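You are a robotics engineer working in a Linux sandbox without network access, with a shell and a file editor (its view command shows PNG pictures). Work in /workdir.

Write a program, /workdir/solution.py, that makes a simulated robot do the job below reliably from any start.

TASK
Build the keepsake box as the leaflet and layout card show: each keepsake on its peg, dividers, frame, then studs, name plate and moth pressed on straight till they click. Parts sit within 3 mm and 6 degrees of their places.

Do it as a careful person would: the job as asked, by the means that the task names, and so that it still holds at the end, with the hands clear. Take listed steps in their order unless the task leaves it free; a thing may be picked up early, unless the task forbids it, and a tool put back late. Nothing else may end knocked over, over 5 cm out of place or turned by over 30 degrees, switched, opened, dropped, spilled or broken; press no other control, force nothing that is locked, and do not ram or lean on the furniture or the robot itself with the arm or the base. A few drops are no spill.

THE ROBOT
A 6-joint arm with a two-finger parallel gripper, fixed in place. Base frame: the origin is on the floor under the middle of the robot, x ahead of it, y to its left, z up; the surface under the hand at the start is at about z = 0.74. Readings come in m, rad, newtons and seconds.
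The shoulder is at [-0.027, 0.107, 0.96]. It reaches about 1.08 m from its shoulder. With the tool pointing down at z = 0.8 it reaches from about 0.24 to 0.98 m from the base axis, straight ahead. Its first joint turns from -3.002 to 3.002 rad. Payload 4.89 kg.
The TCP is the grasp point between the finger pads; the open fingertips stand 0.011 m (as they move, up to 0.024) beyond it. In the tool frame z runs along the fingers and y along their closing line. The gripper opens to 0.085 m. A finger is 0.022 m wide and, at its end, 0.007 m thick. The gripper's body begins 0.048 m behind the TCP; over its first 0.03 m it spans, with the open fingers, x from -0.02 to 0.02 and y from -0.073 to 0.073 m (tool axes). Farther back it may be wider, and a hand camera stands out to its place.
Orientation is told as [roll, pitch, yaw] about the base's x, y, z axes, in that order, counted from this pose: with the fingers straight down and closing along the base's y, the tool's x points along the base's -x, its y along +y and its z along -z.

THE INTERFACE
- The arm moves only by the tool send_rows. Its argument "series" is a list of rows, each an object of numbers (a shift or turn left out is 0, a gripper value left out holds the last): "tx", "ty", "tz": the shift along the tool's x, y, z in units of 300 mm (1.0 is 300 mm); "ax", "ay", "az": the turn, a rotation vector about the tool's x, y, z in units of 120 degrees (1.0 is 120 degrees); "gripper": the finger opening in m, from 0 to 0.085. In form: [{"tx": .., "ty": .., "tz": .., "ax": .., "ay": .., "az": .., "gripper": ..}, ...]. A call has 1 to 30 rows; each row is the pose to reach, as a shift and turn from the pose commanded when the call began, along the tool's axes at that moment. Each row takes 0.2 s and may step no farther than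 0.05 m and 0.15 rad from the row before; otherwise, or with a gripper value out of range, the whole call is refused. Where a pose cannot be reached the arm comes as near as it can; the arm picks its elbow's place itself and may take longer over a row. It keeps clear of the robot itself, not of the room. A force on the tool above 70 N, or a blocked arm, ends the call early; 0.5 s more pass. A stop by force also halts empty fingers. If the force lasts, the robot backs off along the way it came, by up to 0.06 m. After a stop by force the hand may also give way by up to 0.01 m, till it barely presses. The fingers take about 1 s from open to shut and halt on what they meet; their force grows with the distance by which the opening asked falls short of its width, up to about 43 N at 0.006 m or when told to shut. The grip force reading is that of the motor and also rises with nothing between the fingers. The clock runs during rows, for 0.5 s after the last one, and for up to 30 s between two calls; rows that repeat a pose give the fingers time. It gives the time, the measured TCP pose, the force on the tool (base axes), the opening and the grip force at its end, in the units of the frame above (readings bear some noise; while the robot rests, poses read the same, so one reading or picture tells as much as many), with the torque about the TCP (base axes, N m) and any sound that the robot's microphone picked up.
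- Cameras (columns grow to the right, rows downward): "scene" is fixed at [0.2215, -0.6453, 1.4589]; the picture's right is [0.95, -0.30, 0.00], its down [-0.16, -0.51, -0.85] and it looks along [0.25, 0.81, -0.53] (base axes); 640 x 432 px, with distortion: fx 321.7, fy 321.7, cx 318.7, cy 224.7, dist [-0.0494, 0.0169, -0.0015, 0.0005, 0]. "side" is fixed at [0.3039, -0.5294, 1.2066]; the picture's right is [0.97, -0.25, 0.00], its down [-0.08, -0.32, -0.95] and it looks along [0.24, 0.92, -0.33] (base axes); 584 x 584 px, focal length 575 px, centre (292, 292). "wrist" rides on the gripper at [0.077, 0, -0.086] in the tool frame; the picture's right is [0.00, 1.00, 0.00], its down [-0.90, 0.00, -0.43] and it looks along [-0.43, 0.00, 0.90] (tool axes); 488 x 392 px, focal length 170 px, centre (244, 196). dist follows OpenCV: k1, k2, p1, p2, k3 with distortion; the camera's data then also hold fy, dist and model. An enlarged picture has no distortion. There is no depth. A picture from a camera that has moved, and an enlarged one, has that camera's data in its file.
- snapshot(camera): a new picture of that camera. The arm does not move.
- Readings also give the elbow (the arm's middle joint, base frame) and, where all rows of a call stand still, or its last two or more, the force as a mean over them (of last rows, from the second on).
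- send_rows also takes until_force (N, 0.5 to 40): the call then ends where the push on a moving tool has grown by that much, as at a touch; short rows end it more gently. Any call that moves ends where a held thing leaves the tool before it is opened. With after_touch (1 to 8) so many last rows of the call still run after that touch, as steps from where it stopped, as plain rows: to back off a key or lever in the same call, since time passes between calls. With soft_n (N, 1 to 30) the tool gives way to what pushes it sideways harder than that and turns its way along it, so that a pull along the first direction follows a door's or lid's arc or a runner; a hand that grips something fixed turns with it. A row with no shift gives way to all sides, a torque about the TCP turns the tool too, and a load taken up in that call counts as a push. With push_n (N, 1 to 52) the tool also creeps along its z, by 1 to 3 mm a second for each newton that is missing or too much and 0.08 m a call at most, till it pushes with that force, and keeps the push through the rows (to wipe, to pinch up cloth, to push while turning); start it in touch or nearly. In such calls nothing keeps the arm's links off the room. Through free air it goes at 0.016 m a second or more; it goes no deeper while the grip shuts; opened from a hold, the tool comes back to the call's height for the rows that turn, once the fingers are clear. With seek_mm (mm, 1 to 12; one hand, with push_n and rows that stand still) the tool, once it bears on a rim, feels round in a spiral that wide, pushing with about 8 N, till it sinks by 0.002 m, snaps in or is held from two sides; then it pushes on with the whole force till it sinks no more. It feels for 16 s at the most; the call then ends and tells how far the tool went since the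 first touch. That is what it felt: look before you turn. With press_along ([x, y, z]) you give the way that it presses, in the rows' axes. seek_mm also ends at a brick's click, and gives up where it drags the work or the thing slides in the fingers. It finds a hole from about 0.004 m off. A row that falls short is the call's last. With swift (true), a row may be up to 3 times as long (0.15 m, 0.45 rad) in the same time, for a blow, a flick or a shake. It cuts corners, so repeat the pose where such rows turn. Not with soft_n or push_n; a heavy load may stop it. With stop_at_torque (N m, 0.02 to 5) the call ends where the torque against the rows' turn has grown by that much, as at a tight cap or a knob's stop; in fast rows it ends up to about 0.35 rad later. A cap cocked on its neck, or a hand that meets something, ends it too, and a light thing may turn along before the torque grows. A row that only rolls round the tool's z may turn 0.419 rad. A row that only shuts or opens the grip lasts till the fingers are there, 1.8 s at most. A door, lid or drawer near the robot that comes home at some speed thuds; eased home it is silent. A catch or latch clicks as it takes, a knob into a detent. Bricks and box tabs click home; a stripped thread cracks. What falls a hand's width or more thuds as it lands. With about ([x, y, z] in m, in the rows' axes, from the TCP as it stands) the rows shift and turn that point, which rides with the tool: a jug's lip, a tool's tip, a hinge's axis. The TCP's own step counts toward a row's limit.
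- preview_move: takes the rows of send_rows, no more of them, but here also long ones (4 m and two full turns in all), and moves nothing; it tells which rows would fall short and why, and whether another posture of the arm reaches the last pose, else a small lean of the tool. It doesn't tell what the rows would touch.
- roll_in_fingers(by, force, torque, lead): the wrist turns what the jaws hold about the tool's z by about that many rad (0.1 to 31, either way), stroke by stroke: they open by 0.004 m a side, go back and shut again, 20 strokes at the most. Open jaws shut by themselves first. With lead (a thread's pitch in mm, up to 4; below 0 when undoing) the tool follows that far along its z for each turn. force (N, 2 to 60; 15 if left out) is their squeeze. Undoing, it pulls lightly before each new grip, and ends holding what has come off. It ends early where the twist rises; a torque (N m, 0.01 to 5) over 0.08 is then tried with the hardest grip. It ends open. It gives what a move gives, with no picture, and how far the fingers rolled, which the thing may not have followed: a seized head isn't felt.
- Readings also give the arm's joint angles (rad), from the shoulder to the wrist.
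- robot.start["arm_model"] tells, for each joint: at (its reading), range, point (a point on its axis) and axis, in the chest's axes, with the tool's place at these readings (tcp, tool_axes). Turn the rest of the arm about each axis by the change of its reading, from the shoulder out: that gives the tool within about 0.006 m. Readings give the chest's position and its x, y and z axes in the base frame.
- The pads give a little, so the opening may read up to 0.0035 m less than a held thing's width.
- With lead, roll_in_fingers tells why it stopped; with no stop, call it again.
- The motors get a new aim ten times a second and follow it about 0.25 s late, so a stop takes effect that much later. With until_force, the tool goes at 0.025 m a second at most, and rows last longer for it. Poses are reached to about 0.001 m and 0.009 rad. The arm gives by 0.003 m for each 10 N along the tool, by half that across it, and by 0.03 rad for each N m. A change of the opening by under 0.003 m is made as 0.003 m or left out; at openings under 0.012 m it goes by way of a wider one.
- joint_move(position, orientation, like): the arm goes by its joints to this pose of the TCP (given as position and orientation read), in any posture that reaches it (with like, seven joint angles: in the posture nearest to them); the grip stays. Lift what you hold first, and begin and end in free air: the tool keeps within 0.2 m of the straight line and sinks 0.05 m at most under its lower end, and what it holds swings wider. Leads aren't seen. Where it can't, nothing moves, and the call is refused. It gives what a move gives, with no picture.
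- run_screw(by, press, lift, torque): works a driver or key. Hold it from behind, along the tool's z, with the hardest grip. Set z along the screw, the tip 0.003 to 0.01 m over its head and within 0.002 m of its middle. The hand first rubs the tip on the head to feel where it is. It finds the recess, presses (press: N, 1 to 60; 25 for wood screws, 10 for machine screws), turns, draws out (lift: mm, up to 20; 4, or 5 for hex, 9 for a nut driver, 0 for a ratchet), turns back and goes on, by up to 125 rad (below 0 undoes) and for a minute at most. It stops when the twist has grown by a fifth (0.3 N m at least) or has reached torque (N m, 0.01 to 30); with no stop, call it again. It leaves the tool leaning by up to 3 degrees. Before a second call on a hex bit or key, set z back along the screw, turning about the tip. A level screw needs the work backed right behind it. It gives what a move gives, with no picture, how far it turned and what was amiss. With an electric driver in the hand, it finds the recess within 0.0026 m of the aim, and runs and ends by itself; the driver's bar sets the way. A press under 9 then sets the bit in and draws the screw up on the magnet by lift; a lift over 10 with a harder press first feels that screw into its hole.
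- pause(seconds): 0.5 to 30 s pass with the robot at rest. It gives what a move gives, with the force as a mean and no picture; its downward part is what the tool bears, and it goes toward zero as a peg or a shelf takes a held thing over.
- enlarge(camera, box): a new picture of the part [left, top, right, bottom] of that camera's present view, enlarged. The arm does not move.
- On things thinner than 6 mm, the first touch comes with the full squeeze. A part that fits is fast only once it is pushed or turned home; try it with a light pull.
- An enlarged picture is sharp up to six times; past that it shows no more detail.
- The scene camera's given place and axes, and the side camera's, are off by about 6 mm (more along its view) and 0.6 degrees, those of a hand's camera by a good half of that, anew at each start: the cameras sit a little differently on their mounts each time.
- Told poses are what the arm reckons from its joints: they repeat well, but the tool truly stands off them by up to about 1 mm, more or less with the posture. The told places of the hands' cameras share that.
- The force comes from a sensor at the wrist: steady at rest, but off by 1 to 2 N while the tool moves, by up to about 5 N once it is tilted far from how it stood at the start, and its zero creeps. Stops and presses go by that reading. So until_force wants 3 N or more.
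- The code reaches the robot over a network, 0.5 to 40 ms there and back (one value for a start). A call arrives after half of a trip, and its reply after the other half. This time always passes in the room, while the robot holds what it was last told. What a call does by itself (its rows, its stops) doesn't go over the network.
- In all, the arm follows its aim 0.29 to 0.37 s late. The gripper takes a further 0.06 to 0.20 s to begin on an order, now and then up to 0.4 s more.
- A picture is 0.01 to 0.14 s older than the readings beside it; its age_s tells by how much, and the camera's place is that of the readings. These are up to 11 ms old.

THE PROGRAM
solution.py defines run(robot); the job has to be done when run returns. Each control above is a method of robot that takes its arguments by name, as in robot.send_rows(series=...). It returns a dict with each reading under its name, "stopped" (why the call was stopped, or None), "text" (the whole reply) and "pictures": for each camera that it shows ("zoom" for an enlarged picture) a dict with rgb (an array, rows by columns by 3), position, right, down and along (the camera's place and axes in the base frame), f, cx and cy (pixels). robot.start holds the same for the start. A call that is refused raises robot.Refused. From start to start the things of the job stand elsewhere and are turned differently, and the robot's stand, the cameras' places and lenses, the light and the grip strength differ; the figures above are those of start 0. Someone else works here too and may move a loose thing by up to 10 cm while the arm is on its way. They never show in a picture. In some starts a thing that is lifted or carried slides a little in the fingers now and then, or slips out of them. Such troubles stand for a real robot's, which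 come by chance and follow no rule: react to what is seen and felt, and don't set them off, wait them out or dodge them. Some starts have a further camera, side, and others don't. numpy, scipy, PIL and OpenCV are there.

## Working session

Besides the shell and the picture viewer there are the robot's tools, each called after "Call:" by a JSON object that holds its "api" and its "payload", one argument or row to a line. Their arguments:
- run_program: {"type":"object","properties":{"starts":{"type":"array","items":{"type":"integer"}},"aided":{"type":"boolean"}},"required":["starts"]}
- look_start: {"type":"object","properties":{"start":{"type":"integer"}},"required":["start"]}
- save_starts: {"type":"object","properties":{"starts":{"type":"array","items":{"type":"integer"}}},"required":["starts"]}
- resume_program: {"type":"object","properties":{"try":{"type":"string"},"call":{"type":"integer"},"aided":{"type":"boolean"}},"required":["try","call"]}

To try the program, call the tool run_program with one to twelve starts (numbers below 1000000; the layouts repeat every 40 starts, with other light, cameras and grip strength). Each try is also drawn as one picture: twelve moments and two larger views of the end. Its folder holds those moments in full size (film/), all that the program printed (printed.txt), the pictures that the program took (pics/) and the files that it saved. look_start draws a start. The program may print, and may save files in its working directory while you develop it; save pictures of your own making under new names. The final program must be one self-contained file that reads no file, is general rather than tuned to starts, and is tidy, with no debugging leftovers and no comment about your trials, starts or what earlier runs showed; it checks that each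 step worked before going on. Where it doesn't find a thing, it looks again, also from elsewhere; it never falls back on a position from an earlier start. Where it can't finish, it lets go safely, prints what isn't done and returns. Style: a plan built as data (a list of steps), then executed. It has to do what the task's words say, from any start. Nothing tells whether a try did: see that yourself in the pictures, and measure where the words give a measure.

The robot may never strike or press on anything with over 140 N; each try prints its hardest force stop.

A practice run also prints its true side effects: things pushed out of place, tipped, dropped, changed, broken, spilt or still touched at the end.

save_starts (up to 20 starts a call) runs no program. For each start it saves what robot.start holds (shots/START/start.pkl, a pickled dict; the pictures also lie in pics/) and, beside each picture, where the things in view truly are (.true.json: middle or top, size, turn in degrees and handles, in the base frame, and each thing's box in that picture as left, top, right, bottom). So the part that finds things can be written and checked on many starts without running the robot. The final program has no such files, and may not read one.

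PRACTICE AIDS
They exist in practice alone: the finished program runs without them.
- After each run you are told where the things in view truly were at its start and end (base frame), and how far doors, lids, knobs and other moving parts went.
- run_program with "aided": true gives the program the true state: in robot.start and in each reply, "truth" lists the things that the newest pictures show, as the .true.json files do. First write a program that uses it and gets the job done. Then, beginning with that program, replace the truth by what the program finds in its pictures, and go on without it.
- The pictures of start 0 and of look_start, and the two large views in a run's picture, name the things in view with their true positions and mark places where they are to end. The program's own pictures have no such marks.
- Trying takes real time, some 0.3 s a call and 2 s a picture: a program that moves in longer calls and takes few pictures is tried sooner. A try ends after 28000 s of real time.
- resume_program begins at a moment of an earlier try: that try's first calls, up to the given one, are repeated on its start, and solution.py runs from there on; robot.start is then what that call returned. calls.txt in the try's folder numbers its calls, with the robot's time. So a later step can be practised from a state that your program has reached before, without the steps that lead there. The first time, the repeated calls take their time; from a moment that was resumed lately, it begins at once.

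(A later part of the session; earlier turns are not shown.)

Call:
{"api": "run_program", "payload": {
  "starts": [160,165,167,168,170,172,173,177]
}}

```text
start 160: the program ran to its end; ended at 3331 s after 1568 calls; force stops 0; side effects: none; picture: runs/041_start160/film.png
truly, at the start (base frame, m): long divider middle [0.805, 0.364, 0.76], turned -45.0 degrees; short divider middle [0.781, 0.339, 0.76], turned -45.0 degrees; long divider middle [0.855, 0.414, 0.76], turned -45.0 degrees; short divider middle [0.83, 0.389, 0.76], turned -45.0 degrees; red thread reel middle [0.786, 0.106, 0.754], turned -2.0 degrees; silver thimble middle [0.763, 0.279, 0.752], turned -10.0 degrees; blue melon bead middle [0.617, 0.189, 0.75], turned 100.0 degrees; chess pawn middle [0.56, 0.285, 0.755], turned -172.0 degrees; clay flower middle [0.702, 0.268, 0.751], turned -169.0 degrees; brass bell middle [0.656, 0.347, 0.754], turned -34.0 degrees; wooden acorn middle [0.697, 0.595, 0.754], turned -41.0 degrees; china drawer pull middle [0.796, 0.171, 0.752], turned -158.0 degrees; green thread bobbin middle [0.694, 0.126, 0.75], turned -178.0 degrees; face frame middle [0.27, 0.699, 0.746], turned 54.0 degrees; corner stud middle [0.366, 0.842, 0.745], turned 40.0 degrees; corner stud middle [0.636, 0.637, 0.745], turned -133.0 degrees
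truly, at the end (base frame, m): long divider middle [0.565, 0.495, 0.761], turned -45.0 degrees; short divider middle [0.525, 0.499, 0.761], turned 45.0 degrees; long divider middle [0.529, 0.459, 0.761], turned -45.0 degrees; short divider middle [0.57, 0.454, 0.761], turned 45.0 degrees; red thread reel middle [0.539, 0.559, 0.76], turned 52.0 degrees; silver thimble middle [0.584, 0.514, 0.757], turned 16.0 degrees; blue melon bead middle [0.629, 0.468, 0.756], turned 126.0 degrees; chess pawn middle [0.502, 0.522, 0.76], turned -139.0 degrees; clay flower middle [0.547, 0.477, 0.757], turned -149.0 degrees; brass bell middle [0.593, 0.432, 0.76], turned -61.0 degrees; wooden acorn middle [0.466, 0.486, 0.759], turned -35.0 degrees; china drawer pull middle [0.511, 0.441, 0.758], turned 18.0 degrees; green thread bobbin middle [0.557, 0.396, 0.756], turned 60.0 degrees; face frame middle [0.548, 0.477, 0.784], turned -45.0 degrees; corner stud middle [0.365, 0.842, 0.745], turned 45.0 degrees; corner stud middle [0.533, 0.605, 0.796], turned -105.0 degrees
stud: there is no room to grip it
stud: there is no room to grip it
stud: there is no room to grip it
stud: there is no room to grip it
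stud: there is no room to grip it
stud: there is no room to grip it
stud: there is no room to grip it
stud: there is no room to grip it
stud: there is no room to grip it
stud: there is no room to grip it
stud: there is no room to grip it
stud: there is no room to grip it
stud: there is no room to grip it
SKIP stud there is no room to grip it
stud: there is no room to grip it
stud: there is no room to grip it
stud: there is no room to grip it
stud: there is no room to grip it
stud: there is no room to grip it
stud: there is no room to grip it
stud: there is no room to grip it
stud: there is no room to grip it
stud: there is no room to grip it
stud: there is no room to grip it
stud: there is no room to grip it
stud: there is no room to grip it
stud: there is no room to grip it
SKIP stud there is no room to grip it
built 15 clicks 1
drops 10

start 165: the program ran to its end; ended at 1378 s after 923 calls; force stops 0; side effects: none; picture: runs/041_start165/film.png
truly, at the start (base frame, m): long divider middle [0.735, 0.364, 0.76], turned -45.0 degrees; short divider middle [0.71, 0.34, 0.76], turned -45.0 degrees; long divider middle [0.784, 0.414, 0.76], turned -45.0 degrees; short divider middle [0.759, 0.389, 0.76], turned -45.0 degrees; red thread reel middle [0.862, 0.439, 0.754], turned 30.0 degrees; silver thimble middle [0.567, 0.355, 0.752], turned 30.0 degrees; blue melon bead middle [0.748, 0.173, 0.75], turned -159.0 degrees; chess pawn middle [0.57, 0.286, 0.755], turned -100.0 degrees; clay flower middle [0.611, 0.22, 0.751], turned -146.0 degrees; brass bell middle [0.459, 0.289, 0.754], turned -104.0 degrees; wooden acorn middle [0.684, 0.522, 0.754], turned -85.0 degrees; china drawer pull middle [0.676, 0.297, 0.752], turned 38.0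 degrees; green thread bobbin middle [0.612, 0.382, 0.75], turned -147.0 degrees; face frame middle [0.167, 0.708, 0.746], turned 145.0 degrees; corner stud middle [0.474, 0.661, 0.745], turned -123.0 degrees; corner stud middle [0.608, 0.601, 0.745], turned 81.0 degrees
truly, at the end (base frame, m): long divider middle [0.495, 0.496, 0.761], turned 135.0 degrees; short divider middle [0.454, 0.501, 0.761], turned 45.0 degrees; long divider middle [0.459, 0.46, 0.761], turned -45.0 degrees; short divider middle [0.5, 0.455, 0.761], turned 45.0 degrees; red thread reel middle [0.468, 0.559, 0.76], turned 62.0 degrees; silver thimble middle [0.513, 0.514, 0.757], turned 92.0 degrees; blue melon bead middle [0.559, 0.469, 0.756], turned 122.0 degrees; chess pawn middle [0.432, 0.523, 0.76], turned -101.0 degrees; clay flower middle [0.477, 0.478, 0.757], turned -119.0 degrees; brass bell middle [0.522, 0.433, 0.76], turned -136.0 degrees; wooden acorn middle [0.396, 0.487, 0.759], turned -77.0 degrees; china drawer pull middle [0.441, 0.442, 0.758], turned 60.0 degrees; green thread bobbin middle [0.486, 0.397, 0.756], turned -111.0 degrees; face frame middle [0.477, 0.478, 0.784], turned -45.0 degrees; corner stud middle [0.491, 0.351, 0.796], turned 131.0 degrees; corner stud middle [0.604, 0.464, 0.796], turned 52.0 degrees
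long divider: it is not between the fingers
built 20 clicks 6
drops 8

start 167: the program ran to its end; ended at 2192 s after 1344 calls; force stops 0; side effects: none; picture: runs/041_start167/film.png
truly, at the start (base frame, m): long divider middle [0.805, 0.364, 0.76], turned -45.0 degrees; short divider middle [0.781, 0.34, 0.76], turned -45.0 degrees; long divider middle [0.855, 0.414, 0.76], turned -45.0 degrees; short divider middle [0.83, 0.389, 0.76], turned -45.0 degrees; red thread reel middle [0.685, 0.363, 0.754], turned 157.0 degrees; silver thimble middle [0.95, 0.471, 0.752], turned 13.0 degrees; blue melon bead middle [0.413, 0.4, 0.75], turned -13.0 degrees; chess pawn middle [0.5, 0.315, 0.755], turned -139.0 degrees; clay flower middle [0.717, 0.163, 0.751], turned 110.0 degrees; brass bell middle [0.734, 0.242, 0.754], turned 163.0 degrees; wooden acorn middle [0.647, 0.248, 0.754], turned 142.0 degrees; china drawer pull middle [0.776, 0.129, 0.752], turned 33.0 degrees; green thread bobbin middle [0.833, 0.219, 0.75], turned -73.0 degrees; face frame middle [0.28, 0.653, 0.746], turned -36.0 degrees; corner stud middle [0.677, 0.571, 0.745], turned -4.0 degrees; corner stud middle [0.378, 0.451, 0.745], turned 22.0 degrees
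truly, at the end (base frame, m): long divider middle [0.566, 0.496, 0.761], turned -45.0 degrees; short divider middle [0.525, 0.5, 0.761], turned 45.0 degrees; long divider middle [0.53, 0.459, 0.761], turned -45.0 degrees; short divider middle [0.57, 0.455, 0.761], turned 45.0 degrees; red thread reel middle [0.539, 0.559, 0.76], turned -178.0 degrees; silver thimble middle [0.585, 0.514, 0.757], turned -19.0 degrees; blue melon bead middle [0.63, 0.469, 0.756], turned -1.0 degrees; chess pawn middle [0.503, 0.523, 0.76], turned -116.0 degrees; clay flower middle [0.549, 0.477, 0.757], turned 135.0 degrees; brass bell middle [0.594, 0.433, 0.76], turned 106.0 degrees; wooden acorn middle [0.467, 0.487, 0.759], turned 166.0 degrees; china drawer pull middle [0.512, 0.441, 0.758], turned -167.0 degrees; green thread bobbin middle [0.558, 0.396, 0.756], turned -49.0 degrees; face frame middle [0.549, 0.478, 0.784], turned 135.0 degrees; corner stud middle [0.534, 0.605, 0.796], turned 29.0 degrees; corner stud middle [0.676, 0.464, 0.796], turned 90.0 degrees
built 20 clicks 6
drops 13

start 168: the program ran to its end; ended at 2318 s after 1428 calls; force stops 0; side effects: none; picture: runs/041_start168/film.png
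truly, at the start (base frame, m): long divider middle [0.4, -0.629, 0.76], turned -135.0 degrees; short divider middle [0.375, -0.604, 0.76], turned -135.0 degrees; long divider middle [0.449, -0.678, 0.76], turned -135.0 degrees; short divider middle [0.424, -0.653, 0.76], turned -135.0 degrees; red thread reel middle [0.47, -0.772, 0.754], turned 92.0 degrees; silver thimble middle [0.358, -0.432, 0.752], turned -127.0 degrees; blue melon bead middle [0.276, -0.571, 0.75], turned -44.0 degrees; chess pawn middle [0.306, -0.442, 0.755], turned -63.0 degrees; clay flower middle [0.308, -0.753, 0.751], turned -140.0 degrees; brass bell middle [0.334, -0.549, 0.754], turned -108.0 degrees; wooden acorn middle [0.292, -0.38, 0.754], turned -1.0 degrees; china drawer pull middle [0.226, -0.488, 0.752], turned -145.0 degrees; green thread bobbin middle [0.256, -0.52, 0.75], turned -42.0 degrees; face frame middle [0.683, -0.117, 0.746], turned -36.0 degrees; corner stud middle [0.551, -0.204, 0.745], turned 86.0 degrees; corner stud middle [0.583, -0.242, 0.745], turned 140.0 degrees
truly, at the end (base frame, m): long divider middle [0.531, -0.389, 0.761], turned -135.0 degrees; short divider middle [0.536, -0.348, 0.761], turned -45.0 degrees; long divider middle [0.495, -0.353, 0.761], turned -135.0 degrees; short divider middle [0.491, -0.394, 0.761], turned -45.0 degrees; red thread reel middle [0.595, -0.362, 0.76], turned -26.0 degrees; silver thimble middle [0.549, -0.407, 0.757], turned -101.0 degrees; blue melon bead middle [0.504, -0.453, 0.756], turned -5.0 degrees; chess pawn middle [0.559, -0.327, 0.76], turned -37.0 degrees; clay flower middle [0.513, -0.372, 0.757], turned -149.0 degrees; brass bell middle [0.468, -0.417, 0.76], turned -131.0 degrees; wooden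 acorn middle [0.522, -0.29, 0.759], turned 33.0 degrees; china drawer pull middle [0.477, -0.335, 0.758], turned -129.0 degrees; green thread bobbin middle [0.432, -0.381, 0.756], turned -16.0 degrees; face frame middle [0.513, -0.372, 0.784], turned -135.0 degrees; corner stud middle [0.527, -0.244, 0.796], turned -85.0 degrees; corner stud middle [0.386, -0.386, 0.796], turned 114.0 degrees
reel: it is no longer where it was seen
short divider: what the fingers closed on is 0 mm wide
short divider: what the fingers closed on is 0 mm wide
short divider: what the fingers closed on is 0 mm wide
short divider: a move was stopped: the part slipped out
built 20 clicks 6
drops 10

start 170: the program ran to its end; ended at 1626 s after 711 calls; force stops 0; side effects: none; picture: runs/041_start170/film.png
truly, at the start (base frame, m): long divider middle [0.876, 0.294, 0.76], turned -45.0 degrees; short divider middle [0.851, 0.269, 0.76], turned -45.0 degrees; long divider middle [0.925, 0.343, 0.76], turned -45.0 degrees; short divider middle [0.901, 0.319, 0.76], turned -45.0 degrees; red thread reel middle [0.947, 0.392, 0.754], turned -125.0 degrees; silver thimble middle [0.856, 0.207, 0.752], turned -158.0 degrees; blue melon bead middle [0.433, 0.409, 0.75], turned -119.0 degrees; chess pawn middle [0.756, 0.058, 0.755], turned 76.0 degrees; clay flower middle [0.651, 0.231, 0.751], turned 143.0 degrees; brass bell middle [0.713, 0.267, 0.754], turned 48.0 degrees; wooden acorn middle [0.862, 0.097, 0.754], turned -21.0 degrees; china drawer pull middle [0.733, 0.48, 0.752], turned 127.0 degrees; green thread bobbin middle [0.795, 0.447, 0.75], turned 160.0 degrees; face frame middle [0.381, 0.547, 0.746], turned -138.0 degrees; corner stud middle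 [0.36, 0.759, 0.745], turned 53.0 degrees; corner stud middle [0.628, 0.581, 0.745], turned -159.0 degrees
truly, at the end (base frame, m): long divider middle [0.876, 0.294, 0.761], turned -45.0 degrees; short divider middle [0.851, 0.269, 0.761], turned -45.0 degrees; long divider middle [0.925, 0.343, 0.76], turned -45.0 degrees; short divider middle [0.901, 0.319, 0.76], turned -45.0 degrees; red thread reel middle [0.816, 0.325, 0.754], turned -123.0 degrees; silver thimble middle [0.654, 0.443, 0.758], turned -129.0 degrees; blue melon bead middle [0.718, 0.389, 0.758], turned -154.0 degrees; chess pawn middle [0.756, 0.058, 0.755], turned 76.0 degrees; clay flower middle [0.651, 0.231, 0.751], turned 143.0 degrees; brass bell middle [0.713, 0.267, 0.754], turned 48.0 degrees; wooden acorn middle [0.862, 0.097, 0.754], turned -21.0 degrees; china drawer pull middle [0.733, 0.48, 0.752], turned 127.0 degrees; green thread bobbin middle [0.795, 0.447, 0.75], turned 160.0 degrees; face frame middle [0.381, 0.547, 0.746], turned -138.0 degrees; corner stud middle [0.36, 0.759, 0.745], turned 53.0 degrees; corner stud middle [0.628, 0.581, 0.745], turned -159.0 degrees
reel: there is no room to grip it
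reel: there is no room to grip it
reel: there is no room to grip it
reel: there is no room to grip it
reel: there is no room to grip it
reel: there is no room to grip it
reel: there is no room to grip it
reel: there is no room to grip it
reel: there is no room to grip it
reel: there is no room to grip it
reel: there is no room to grip it
reel: there is no room to grip it
SKIP reel there is no room to grip it
bead: there is no room to grip it
bead: there is no room to grip it
bead: there is no room to grip it
bead: there is no room to grip it
bead: there is no room to grip it
bead: there is no room to grip it
bead: there is no room to grip it
bead: there is no room to grip it
bead: there is no room to grip it
bead: there is no room to grip it
bead: there is no room to grip it
bead: there is no room to grip it
bead: there is no room to grip it
SKIP bead there is no room to grip it
built 1 clicks 0
drops 2

start 172: the program ran to its end; ended at 2366 s after 1471 calls; force stops 0; side effects: sb acorn on the floor; picture: runs/041_start172/film.png
truly, at the start (base frame, m): long divider middle [0.77, 0.329, 0.76], turned -45.0 degrees; short divider middle [0.745, 0.304, 0.76], turned -45.0 degrees; long divider middle [0.82, 0.378, 0.76], turned -45.0 degrees; short divider middle [0.795, 0.354, 0.76], turned -45.0 degrees; red thread reel middle [0.309, 0.454, 0.754], turned 146.0 degrees; silver thimble middle [0.464, 0.305, 0.752], turned -108.0 degrees; blue melon bead middle [0.671, 0.139, 0.75], turned -23.0 degrees; chess pawn middle [0.596, 0.209, 0.755], turned -93.0 degrees; clay flower middle [0.559, 0.238, 0.751], turned -61.0 degrees; brass bell middle [0.797, 0.192, 0.754], turned 86.0 degrees; wooden acorn middle [0.562, 0.163, 0.754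], turned 57.0 degrees; china drawer pull middle [0.416, 0.348, 0.752], turned -85.0 degrees; green thread bobbin middle [0.637, 0.353, 0.75], turned 20.0 degrees; face frame middle [0.225, 0.637, 0.746], turned -43.0 degrees; corner stud middle [0.356, 0.876, 0.745], turned -167.0 degrees; corner stud middle [0.445, 0.655, 0.745], turned -148.0 degrees
truly, at the end (base frame, m): long divider middle [0.531, 0.459, 0.761], turned -45.0 degrees; short divider middle [0.49, 0.464, 0.761], turned 45.0 degrees; long divider middle [0.495, 0.424, 0.761], turned -45.0 degrees; short divider middle [0.535, 0.419, 0.761], turned 45.0 degrees; red thread reel middle [0.504, 0.523, 0.76], turned 146.0 degrees; silver thimble middle [0.549, 0.478, 0.757], turned 49.0 degrees; blue melon bead middle [0.594, 0.433, 0.756], turned 21.0 degrees; chess pawn middle [0.468, 0.488, 0.76], turned -36.0 degrees; clay flower middle [0.514, 0.442, 0.757], turned -46.0 degrees; brass bell middle [0.558, 0.396, 0.76], turned 63.0 degrees; wooden acorn middle [0.5, 0.01, 0.01], turned -116.0 degrees; china drawer pull middle [0.477, 0.406, 0.758], turned -78.0 degrees; green thread bobbin middle [0.523, 0.36, 0.756], turned 80.0 degrees; face frame middle [0.513, 0.442, 0.784], turned 135.0 degrees; corner stud middle [0.64, 0.428, 0.796], turned 120.0 degrees; corner stud middle [0.499, 0.569, 0.796], turned -137.0 degrees
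SKIP acorn it was not found
name plate: a move was stopped: the part slipped out
built 19 clicks 6
drops 14

start 173: the program ran to its end; ended at 2593 s after 1582 calls; force stops 0; side effects: none; picture: runs/041_start173/film.png
truly, at the start (base frame, m): long divider middle [0.841, 0.258, 0.76], turned -45.0 degrees; short divider middle [0.816, 0.233, 0.76], turned -45.0 degrees; long divider middle [0.89, 0.308, 0.76], turned -45.0 degrees; short divider middle [0.865, 0.283, 0.76], turned -45.0 degrees; red thread reel middle [0.669, 0.486, 0.754], turned 21.0 degrees; silver thimble middle [0.649, 0.101, 0.752], turned 137.0 degrees; blue melon bead middle [0.84, 0.13, 0.75], turned -139.0 degrees; chess pawn middle [0.627, 0.141, 0.755], turned 116.0 degrees; clay flower middle [0.761, -0.013, 0.751], turned -16.0 degrees; brass bell middle [0.714, 0.453, 0.754], turned 164.0 degrees; wooden acorn middle [0.46, 0.264, 0.754], turned -101.0 degrees; china drawer pull middle [0.396, 0.367, 0.752], turned -12.0 degrees; green thread bobbin middle [0.909, 0.349, 0.75], turned 153.0 degrees; face frame middle [0.403, 0.558, 0.746], turned -44.0 degrees; corner stud middle [0.216, 0.65, 0.745], turned -174.0 degrees; corner stud middle [0.586, 0.729, 0.745], turned -49.0 degrees
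truly, at the end (base frame, m): long divider middle [0.601, 0.389, 0.761], turned -45.0 degrees; short divider middle [0.56, 0.394, 0.761], turned -135.0 degrees; long divider middle [0.565, 0.353, 0.761], turned -45.0 degrees; short divider middle [0.605, 0.349, 0.761], turned 45.0 degrees; red thread reel middle [0.573, 0.453, 0.76], turned 28.0 degrees; silver thimble middle [0.619, 0.408, 0.757], turned -174.0 degrees; blue melon bead middle [0.664, 0.362, 0.756], turned -55.0 degrees; chess pawn middle [0.538, 0.417, 0.76], turned -138.0 degrees; clay flower middle [0.583, 0.372, 0.757], turned 164.0 degrees; brass bell middle [0.628, 0.326, 0.76], turned 123.0 degrees; wooden acorn middle [0.501, 0.38, 0.759], turned -75.0 degrees; china drawer pull middle [0.548, 0.335, 0.758], turned -10.0 degrees; green thread bobbin middle [0.592, 0.29, 0.756], turned 142.0 degrees; face frame middle [0.584, 0.371, 0.784], turned 135.0 degrees; corner stud middle [0.597, 0.244, 0.796], turned 33.0 degrees; corner stud middle [0.71, 0.357, 0.796], turned -134.0 degrees
bead: it is no longer where it was seen
bead: it slid in the fingers
long divider: a move was stopped: the part slipped out
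stud: a move was stopped: the part slipped out
stud: it is not between the fingers
stud: what the fingers closed on is 11 mm wide
built 20 clicks 6
drops 12

start 177: the program ran to its end; ended at 1692 s after 1065 calls; force stops 0; side effects: none; picture: runs/041_start177/film.png
truly, at the start (base frame, m): long divider middle [0.805, 0.364, 0.76], turned -45.0 degrees; short divider middle [0.781, 0.34, 0.76], turned -45.0 degrees; long divider middle [0.855, 0.414, 0.76], turned -45.0 degrees; short divider middle [0.83, 0.389, 0.76], turned -45.0 degrees; red thread reel middle [0.56, 0.285, 0.754], turned 39.0 degrees; silver thimble middle [0.84, 0.187, 0.752], turned 93.0 degrees; blue melon bead middle [0.627, 0.31, 0.75], turned -142.0 degrees; chess pawn middle [0.723, 0.299, 0.755], turned -4.0 degrees; clay flower middle [0.965, 0.339, 0.751], turned 39.0 degrees; brass bell middle [0.74, 0.24, 0.754], turned -114.0 degrees; wooden acorn middle [0.661, 0.54, 0.754], turned -166.0 degrees; china drawer pull middle [0.633, 0.212, 0.752], turned -126.0 degrees; green thread bobbin middle [0.641, 0.364, 0.75], turned 45.0 degrees; face frame middle [0.273, 0.739, 0.746], turned 158.0 degrees; corner stud middle [0.513, 0.701, 0.745], turned 26.0 degrees; corner stud middle [0.431, 0.659, 0.745], turned 85.0 degrees
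truly, at the end (base frame, m): long divider middle [0.566, 0.495, 0.761], turned -45.0 degrees; short divider middle [0.526, 0.5, 0.761], turned 45.0 degrees; long divider middle [0.53, 0.459, 0.761], turned 135.0 degrees; short divider middle [0.571, 0.454, 0.761], turned 45.0 degrees; red thread reel middle [0.539, 0.559, 0.76], turned 55.0 degrees; silver thimble middle [0.584, 0.513, 0.757], turned 40.0 degrees; blue melon bead middle [0.63, 0.467, 0.756], turned -104.0 degrees; chess pawn middle [0.503, 0.523, 0.76], turned 21.0 degrees; clay flower middle [0.548, 0.477, 0.757], turned 60.0 degrees; brass bell middle [0.593, 0.431, 0.76], turned -136.0 degrees; wooden acorn middle [0.467, 0.487, 0.759], turned -163.0 degrees; china drawer pull middle [0.512, 0.441, 0.758], turned -98.0 degrees; green thread bobbin middle [0.558, 0.396, 0.756], turned 116.0 degrees; face frame middle [0.549, 0.477, 0.784], turned 135.0 degrees; corner stud middle [0.421, 0.491, 0.796], turned 123.0 degrees; corner stud middle [0.534, 0.604, 0.796], turned 98.0 degrees
reel: it is no longer where it was seen
name plate: a move was stopped: the part slipped out
built 20 clicks 6
drops 8
```

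```bash
cd /workdir && ls dev runs | head -120 && cat dev/build.sh && cat dev/rs.py && wc -l dev/p[0-9]_*.py
```

```text
dev:
a_grasp.py
a_ident.py
a_model.py
a_model2.py
a_rack.py
a_survey.py
a_sv.py
base0.py
build.sh
fin.py
g1.py
g2.py
g3.py
g4.py
g5.py
g6.py
lg.sh
lib.py
mont.py
p1_core.py
p2_box.py
p3_table.py
p4_kinds.py
p5_bench.py
p6_look.py
p6_search.py
p7_handle.py
p8_build.py
rs.py
shim.py
show.py
sm.sh
t_1.py
t_2.py
t_3.py
t_4.py
t_drop.py
t_goon.py
t_look.py
t_survey.py
t_x.py
v.py
v0.py
x0.npy
x1.npy

runs:
002_start0
003_start0
004_start0
005_start0
006_start0
007_start0
008_start0
009_start0
010_start0
011_start0
012_start0
013_start1
013_start12
013_start13
013_start14
013_start2
013_start3
013_start5
013_start7
014_start0
015_start0
015_start1
015_start10
015_start14
015_start15
015_start19
015_start5
015_start8
016_start0
016_start6
017_start11
017_start17
017_start2
017_start3
017_start6
017_start8
018_start2
019_start0
019_start1
019_start3
019_start4
019_start5
019_start6
020_start0
020_start3
020_start4
020_start6
020_start7
020_start8
021_start6
022_start6
023_start0
023_start1
023_start4
023_start7
023_start8
023_start9
024_start0
024_start3
025_start0
026_start2
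026_start5
026_start8
027_start8
028_start8
029_start8
030_start8
031_start10
031_start11
031_start3
031_start6
#!/bin/bash
# build.sh [extra files]: concatenates the parts (and extras) into solution.py
cd /workdir/dev; cat p[0-9]_*.py "$@" > ../solution.py; python3 -m py_compile ../solution.py
# helpers to restore a saved state offline
exec(open('/workdir/dev/v.py').read().split("if __name__")[0])
_s=open('/workdir/dev/shim.py').read()
import pickle as _pk, io as _io
_CALLS=[0]; _vi=View.__init__
exec(_s[_s.index('def _each'):_s.index('_NSTEP=')])
def cases(run):
    cache={}
    class U(_pk.Unpickler):
        def persistent_load(s,i):
            if i[0]=='robot': return None
            if i[0] in('kind','cls'): return globals()[i[1]]
            src=i[1] or run
            if src not in cache: cache[src]=list(_each('/workdir/runs/%s/views.pkl'%src))
            q=cache[src][i[2]]; v=View.__new__(View); h=type('H',(),dict(pose=Pose(q['p'],q['R']),gap=q['gap'])); e=type('E',(),dict(error=Pose(q['ep'],q['eR'])))
            _vi(v,dict(q['pic'],rgb=cv2.imdecode(q['pic']['rgb'],1)),h,e); v.src,v.n,v.tag=src,i[2],q['tag']; return v
    for d in _each('/workdir/runs/%s/cases.pkl'%run):
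        yield d['call'],d['name'],(lambda d=d:U(_io.BytesIO(d['data'])).load())
   442 dev/p1_core.py
   242 dev/p2_box.py
   132 dev/p3_table.py
   235 dev/p4_kinds.py
   124 dev/p5_bench.py
   223 dev/p6_look.py
   305 dev/p6_search.py
   303 dev/p7_handle.py
   254 dev/p8_build.py
  2260 total
```

```bash
cd /workdir && cat dev/p7_handle.py
```

```text
# ---------------------------------------------------------------- taking and putting down

LEANS = np.array([0, 15, -15, 30, -30, 40, -40, 48, -48, -55, -60]) * DEG


def crowding(room):
    return 1.5 * max(0.0, 6 - room)


def bite(points, shift, depth):
    """How the pads meet a part given by points in the tool's axes, if their middle line is at x = shift
    and their tips at z = depth. Gives the y of the middle between them, their gap and a cost; None for a poor hold."""
    inside = np.minimum(11 - np.abs(points[:, 0] - shift), depth - points[:, 2])
    points, inside = points[inside > -0.7], inside[inside > -0.7]
    if len(points) == 0:
        return None
    faces = points[:, 1].min(), points[:, 1].max()
    touching = [np.abs(points[:, 1] - face) < 0.5 for face in faces]
    hold = min(inside[t].max() for t in touching)
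    skew = np.linalg.norm(np.subtract(*(points[t].mean(0) for t in touching))[::2])
    if hold < 1.5 or skew > 14 or np.ptp(faces) < 8:
        return None
    return np.mean(faces), np.ptp(faces), 2 * max(0.0, 5 - hold) + skew


def righting_grips(part, table):
    """Grips of a small part that lies anyhow, each with the lean that puts it down most nearly upright."""
    kind, up = part.kind, part.pose.R[:, 2]
    across = bearing(np.cross(up, Z)) if np.sin(part.pose.tilt) > 0.2 else part.pose.yaw
    for yaw, lean in product(across + np.arange(24) * 15 * DEG, LEANS):
        axes = tool_axes(yaw, lean)
        points = (part.pose @ kind.shape.skin - part.middle) @ axes
        tilts = [np.arccos(np.clip(tool_axes(0, then)[2] @ axes.T @ up, -1, 1)) / DEG for then in LEANS]
        best = np.argmin(np.maximum(tilts, 6) / 4 + np.abs(LEANS))
        down = tool_axes(0, LEANS[best])
        on_end = max(0.0, np.ptp(points @ down[2]) - 35)
        base = max(tilts[best], 6) / 4 + abs(lean) + abs(LEANS[best]) + on_end / 2
        underside, then_underside = max((points @ axes[2]).min(), table - part.middle[2]), (points @ down[2]).min()
        for shift, depth in product(range(-12, 13, 3), range(-4, 15, 2)):
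            tips = np.array([(shift - 11, 0, depth), (shift + 11, 0, depth)])
            found = (tips @ axes[2]).min() > underside + 0.5 and bite(points, shift, depth)
            if found:
                middle, width, cost = found
                cost += base + 0.7 * max(0.0, then_underside - (tips @ down[2]).min()) + abs(shift) / 8
                pose = part.pose.inv() @ Pose(part.middle + axes @ (shift, middle, depth - tip_length(width)), axes)
                spare = 2 * np.abs(points[:, 1] - middle).max() - width
                for play in (12, 5):
                    yield Grip(pose, width, spare + play, cost + (12 - play) / 3, exact=False, down=down)


def divider_grips(part, table):
    """Grips of a divider that lies or leans anyhow: across its faces, or across its long edges."""
    along, _, up = part.pose.R.T
    plumb = unit(along[2] * along - Z)
    section = np.array(list(product((0,), (-1.5, 1.5), np.linspace(-15.5, 15.5, 32)))) @ part.pose.R.T
    for side, way in product(np.r_[wrap(part.roll, np.pi / 2), np.arange(-30, 31, 10) * DEG], (along, -along)):
        ahead = turn(side * along) @ plumb
        axes = np.array([way, np.cross(ahead, way), ahead]).T
        _, ys, zs = (section @ axes).T
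        skew, on_edges = abs(wrap(part.roll - side, np.pi / 2)) / DEG, abs(up @ ahead) < 0.7
        if skew > (25 if on_edges else 42):
            continue
        depths = ([(zs.max() + beyond, cost) for beyond, cost in ((4.5, 0), (2.5, 2), (-1.3, 8))] if on_edges else
                  [(zs.min() + within, cost) for within, cost in ((20, 0), (14, 2), (9, 4))])
        for shift, (depth, cost), play in product((0, -5, 5, -18, 18, -32, 32, -48, 48, -64, 64), depths, (14, 7)):
            between = ys[zs < depth + 1]
            width = np.ptp(ys) if on_edges else 3.0
            tips = part.middle + shift * along + axes @ (0, (between.min() + between.max()) / 2, depth)
            topples = on_edges and skew < 3 and abs(shift) <= 5
            cost += 20 * (not topples) + skew / 5 + abs(side) * 7 + abs(shift) / 8 + (14 - play) / 3
            pose = part.pose.inv() @ Pose(tips - tip_length(width) * ahead, axes)
            down = DOWN if on_edges or up[2] > 0 else tool_axes(0, side=25 * DEG)
            reach = 0.0 if not on_edges or depth > zs.max() else 6.0 if tips[2] < table + 2 else 2.5
            yield Grip(pose, width, np.ptp(between) - width + play, cost, exact=False, down=down, reach=reach,
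                       topples=topples)


class Handler(Finder):
    """Takes parts up and puts them down. `held` is the part in the fingers, in the tool's axes;
    `missed` lists the tool poses at which a grip has failed, or was not fit for building."""

    def __init__(self, robot):
        super().__init__(robot)
        self.grip = self.taken_at = None
        self.missed = []

    def grips_for(self, part):
        standing = abs(part.pose.p[2] - self.bench.z) < 0.1 and part.pose.tilt < 0.01
        if part.kind in SMALL_KINDS and not standing:
            return righting_grips(part, self.bench.z)
        if part.kind in DIVIDERS:
            return part.kind.grips * int(part.pose.tilt < 10 * DEG) + list(divider_grips(part, self.bench.z))
        return part.kind.grips

    def best_seat(self, kind, grip, seats, blocks):
        """Of these seats, the one that is easiest with this grip, and its cost. A stud had better
        come to its pin from outside the box."""
        def awkwardness(seat):
            tool = seat @ grip.pose
            from_inside = 1 + tool.R[:, 0] @ level(bearing(seat.p - self.bench.box.p))
            return abs(posture(tool)[2]) / 2 + from_inside * (kind is STUD)

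        best, least = None, np.inf
        for seat in sorted(seats, key=awkwardness):
            cost = awkwardness(seat)
            if cost < least:
                room = self.bench.room(seat @ grip.pose, grip.release, blocks)
                if room > 0.5 and cost + crowding(room) < least:
                    best, least = seat, cost + crowding(room)
        return best, least

    def choose_grip(self, part, grips, seats):
        """The best grip of the part, and the seat to take it to; no seat if the grip is only
        good for moving the part to an easier place, and no grip if there is no room for any."""
        blocks = self.bench.blocks(without=part)
        best, least = (None, None), np.inf
        for grip in sorted(grips, key=lambda grip: grip.cost):
            tool = grip.tool(part.pose)
            cost = grip.cost + abs(posture(tool)[2]) / 2 + 10 * (not grip.exact)
            cost += 6 * sum(apart(tool.p, old.p) < 8 and abs(tool.R[:, 1] @ old.R[:, 1]) > 0.97 for old in self.missed)
            if cost >= least:
                continue
            room = self.bench.room(tool, grip.width + grip.play, blocks)
            if room < 1 or cost + crowding(room) >= least:
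                continue
            stages = ((12, grip.play), (25, grip.play), (0, grip.play / 2), (0, 4 * (part.kind in DIVIDERS)))
            room = min(room, *(self.bench.room(tool + up * grip.way_up(part.pose), grip.width + play, blocks)
                               for up, play in stages))
            seat, seating = self.best_seat(part.kind, grip, seats, blocks) if grip.exact else (None, 0.0)
            cost += crowding(room) + min(seating, 20)
            if room > 0.5 and cost < least and (seat or not grip.exact or part.kind in SMALL_KINDS):
                best, least = (grip, seat), cost
        return best

    def measure(self, part):
        """Looks at the part where it is thought to be. Gives its pose and the share that fits."""
        view = self.eye.close(part.corners(9))
        shape, freedom = part.kind.shape, part.kind.freedom
        found = fit([view], shape, part.pose, freedom, (4, 2, 1, 0.7))
        if part.kind in SMALL_KINDS:
            found = max(found, fine_fit(view, shape, part.pose, freedom), key=lambda found: found[1])
        elif found[1] < 0.4 or part.pose.tilt > 10 * DEG:
            found = fit([view], part.kind.plain_shape, part.pose, freedom, (4, 2, 1, 0.7))
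        return found

    def pick(self, part, grip):
        """Checks from just above that the part is still there, feels its way down, and takes it."""
        hand, usual = self.hand, grip.down is None
        opening, up = grip.width + grip.play, grip.way_up(part.pose)
        lowest = (grip.tool(part.pose) @ hand_points(round(opening)))[:, 2].min()
        rise = (max(self.bench.z + TALLEST + 12, part.corners()[:, 2].max() + 10) - lowest) * up
        self.travel(within_reach(grip.tool(part.pose) + rise), opening)
        pose, share = self.measure(part)
        if share < (0.35 if usual else 0.25) or apart(pose.p, part.pose.p) > 4:
            raise Trouble("it is no longer where it was seen")
        part.pose = pose if usual else part.pose
        tool = grip.tool(part.pose)
        hand.settle(within_reach(tool + rise))
        if hand.feel(tool + -grip.reach * up, 5) and hand.pose.p[2] > tool.p[2] + 1.5:
            self.missed.append(tool)
            raise Trouble("the fingers met something on the way down")
        self.close_on(part, grip)

    def close_on(self, part, grip):
        """Shuts the fingers on the part between them, and lifts it a little."""
        hand, kind, usual = self.hand, part.kind, grip.down is None
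        if usual:
            pose, share = self.measure(part)
            if share < 0.25 or apart(pose.p, part.pose.p) > 3:
                raise Trouble("it is not between the fingers")
        hand.grip(0)
        if not hand.holding or abs(hand.gap - grip.width) > (1.3 + 0.03 * grip.width if usual else 6):
            gap = hand.gap
            self.missed.append(hand.pose)
            hand.grip(grip.width + grip.play)
            raise Trouble("what the fingers closed on is %.0f mm wide" % gap)
        self.bench.loose.remove(part)
        self.grip, self.held, self.taken_at = grip, Part(kind, grip.pose.inv()), hand.pose
        if usual and kind in SMALL_KINDS:
            shift = grip.pose.inv() @ (part.pose.inv() @ pose.p) - self.held.pose.p
            standing = (hand.pose @ (self.held.pose + shift * X)).at_height(part.pose.p[2])
            self.held.pose = hand.pose.inv() @ self.measure(Part(kind, standing))[0]
        hand.move(hand.aim + 20 * (self.carried().pose.R[:, 2] if grip.rock else grip.way_up(part.pose)), step=10)

    def shove(self, part):
        """Moves a part that cannot be gripped toward more room with the shut fingertips: from behind
        if they fit there, else by rolling it under them."""
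        hand, bench, points = self.hand, self.bench, part.points()
        blocks, skin = bench.blocks(without=part), part.pose @ part.kind.shape.skin
        beside = [b for b in blocks if b.corners()[:, 2].max() > points[:, 2].min() + 3]
        core = part.middle + 0.6 * (skin[::40] - part.middle)
        ring = part.middle + np.array([r * level(a) for r in (20, 30) for a in np.arange(16) * np.pi / 8])
        least, shifts = min(clearance(core, beside), 4) - 0.5, []
        for way, length in product(bench.box.yaw + np.arange(24) * 15 * DEG, (15, 30)):
            if all(clearance(core + t * length * level(way), beside) > least for t in np.linspace(0.2, 1, 5)):
                openness = np.min([b.distance(ring + length * level(way)) for b in beside], 0).clip(0, 8).mean()
                shifts.append((-openness, way, length))
        for (_, way, length), depth, (yaw, half), aside in product(
                sorted(shifts), (12, 8, 5, 0), ((0, 11), (90, 9), (-90, 9), (180, 11)), (0, -4, 4)):
            height = points[:, 2].max() - depth
            rear = ((part.middle - skin[skin[:, 2] > height - 1]) @ level(way)).max()
            behind = rear + half + 1 if depth else (rear + 4) * (part.kind in SMALL_KINDS)
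            tool = flat((*part.middle[:2], height), way) @ Pose((-behind, aside, tip_length(0)), tool_axes(yaw * DEG))
            stroke = (length if depth else 1.5 * length) * level(way) - 4 * (depth == 0) * Z
            if all(bench.room(tool + t * stroke, 0, blocks, 0.5) >= 0.5 for t in (0, 0.5, 1)):
                self.travel(tool + 45 * Z)
                hand.grip(0)
                hand.settle(tool + 30 * Z)
                hand.feel(tool + -4 * (depth == 0) * Z, 4)
                hand.feel(hand.aim + stroke, 10)
                hand.move(hand.aim + 50 * Z, step=10)
                return bench.loose.remove(part)
        raise Trouble("there is no room to grip it")

    def carried(self):
        """The held part in the base frame."""
        return Part(self.held.kind, self.hand.pose @ self.held.pose)

    def let_go(self):
        """Opens the fingers a little and lifts them clear."""
        hand = self.hand
        hand.ease()
        self.astray = self.carried().middle
        hand.grip(self.grip.release)
        self.held = None
        hand.move(within_reach(hand.aim + 45 * Z), step=15)

    def put_back(self):
        """Puts the held part down where it was taken from."""
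        self.travel(self.taken_at + 55 * Z)
        self.hand.settle(self.taken_at + 25 * Z)
        self.hand.feel(self.taken_at + -2 * Z, 10)
        self.let_go()

    def free_place(self):
        """A tool pose that rests the held part, or the fingertips, on a free bit of table."""
        bench, held, grip = self.bench, self.held, self.grip
        axes = grip.pose.R if grip.down is None else grip.down
        outline = np.vstack([b.skin(10) for b in held.blocks()])
        lowest = (np.vstack([held.points(), hand_points(round(grip.release))]) @ axes[2]).min()
        blocks = bench.blocks()
        for margin in (45, 28, 16):
            spots = bench.free_spots(self.hand.pose.p, margin)
            for point in [spot for spot in spots if all(apart(spot, old.p) > 40 for old in self.missed)][:120]:
                turns = [turn(yaw * DEG * Z) @ axes for yaw in range(0, 360, 15)]
                tools = [Pose(point - R @ held.middle * (1, 1, 0) + (0.2 - lowest) * Z, R) for R in turns]
                for tool in sorted(tools, key=lambda tool: abs(posture(tool)[2])):
                    if (bench.is_free(tool @ outline, blocks, margin - 12) and reachable(tool + 60 * Z)
                            and bench.room(tool, grip.release, blocks) >= 6):
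                        return tool
        raise Trouble("there is no free place on the table")

    def touch_down(self, tool):
        self.travel(tool + (TALLEST + 12) * Z)
        self.hand.feel(tool + -3 * Z, 4)
        if self.hand.pose.p[2] > tool.p[2] + 14:
            raise Trouble("something is in the way on the table")

    def set_aside(self):
        """Puts the held part down on a free bit of table, as nearly upright as the grip allows."""
        self.touch_down(self.free_place())
        self.let_go()

    def topple(self):
        """Turns a grip on a divider's edges into one on its faces, and stands it on the table. The tool
        tips up past level, so that the divider topples onto the lower finger."""
        hand, held = self.hand, self.held
        place = self.free_place()
        outward = bearing(place.p - SHOULDER)
        top_side = np.sign(held.pose.R[1, 2])
        high = Pose(place.p, tool_axes(outward - top_side * np.pi / 2)).at_height(self.bench.z + 330)
        self.travel(high)
        hand.move(Pose(high.p, turn(-110 * DEG * level(outward + np.pi / 2)) @ high.R), step=25)
        hand.grip(37)
        hand.grip(37)
        hand.grip(0)
        if abs(hand.gap - 3) > 1.5:
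            raise Trouble("it did not topple onto the finger")
        self.grip = Grip(Pose(R=DOWN), 3, down=DOWN)
        held.pose = Pose((held.middle[0], 0, tip_length(3) - 2), DOWN)
        hand.move(high, step=25)
        self.touch_down(place)

    def regrip(self, seats):
        """Slides the fingers along a divider that stands between them, to a grip that is fit for building.
        Gives the seat for that grip."""
        hand, pose = self.hand, self.carried().pose
        part = Part(self.held.kind, flat((*pose.p[:2], self.bench.z), pose.yaw))
        grips = [g for g in part.kind.grips if np.allclose(g.pose.R, self.grip.pose.R) and not g.rock]
        grip, seat = self.choose_grip(part, grips, seats)
        if grip is None:
            return None
        hand.ease()
        hand.grip(12)
        self.held, self.astray = None, part.middle
        self.bench.loose.append(part)
        hand.move(grip.tool(part.pose), step=8)
        part.pose = part.pose @ Pose((part.pose.inv() @ self.measure(part)[0].p) * X)
        hand.move(grip.tool(part.pose), step=8)
        self.close_on(part, grip)
        return seat
```

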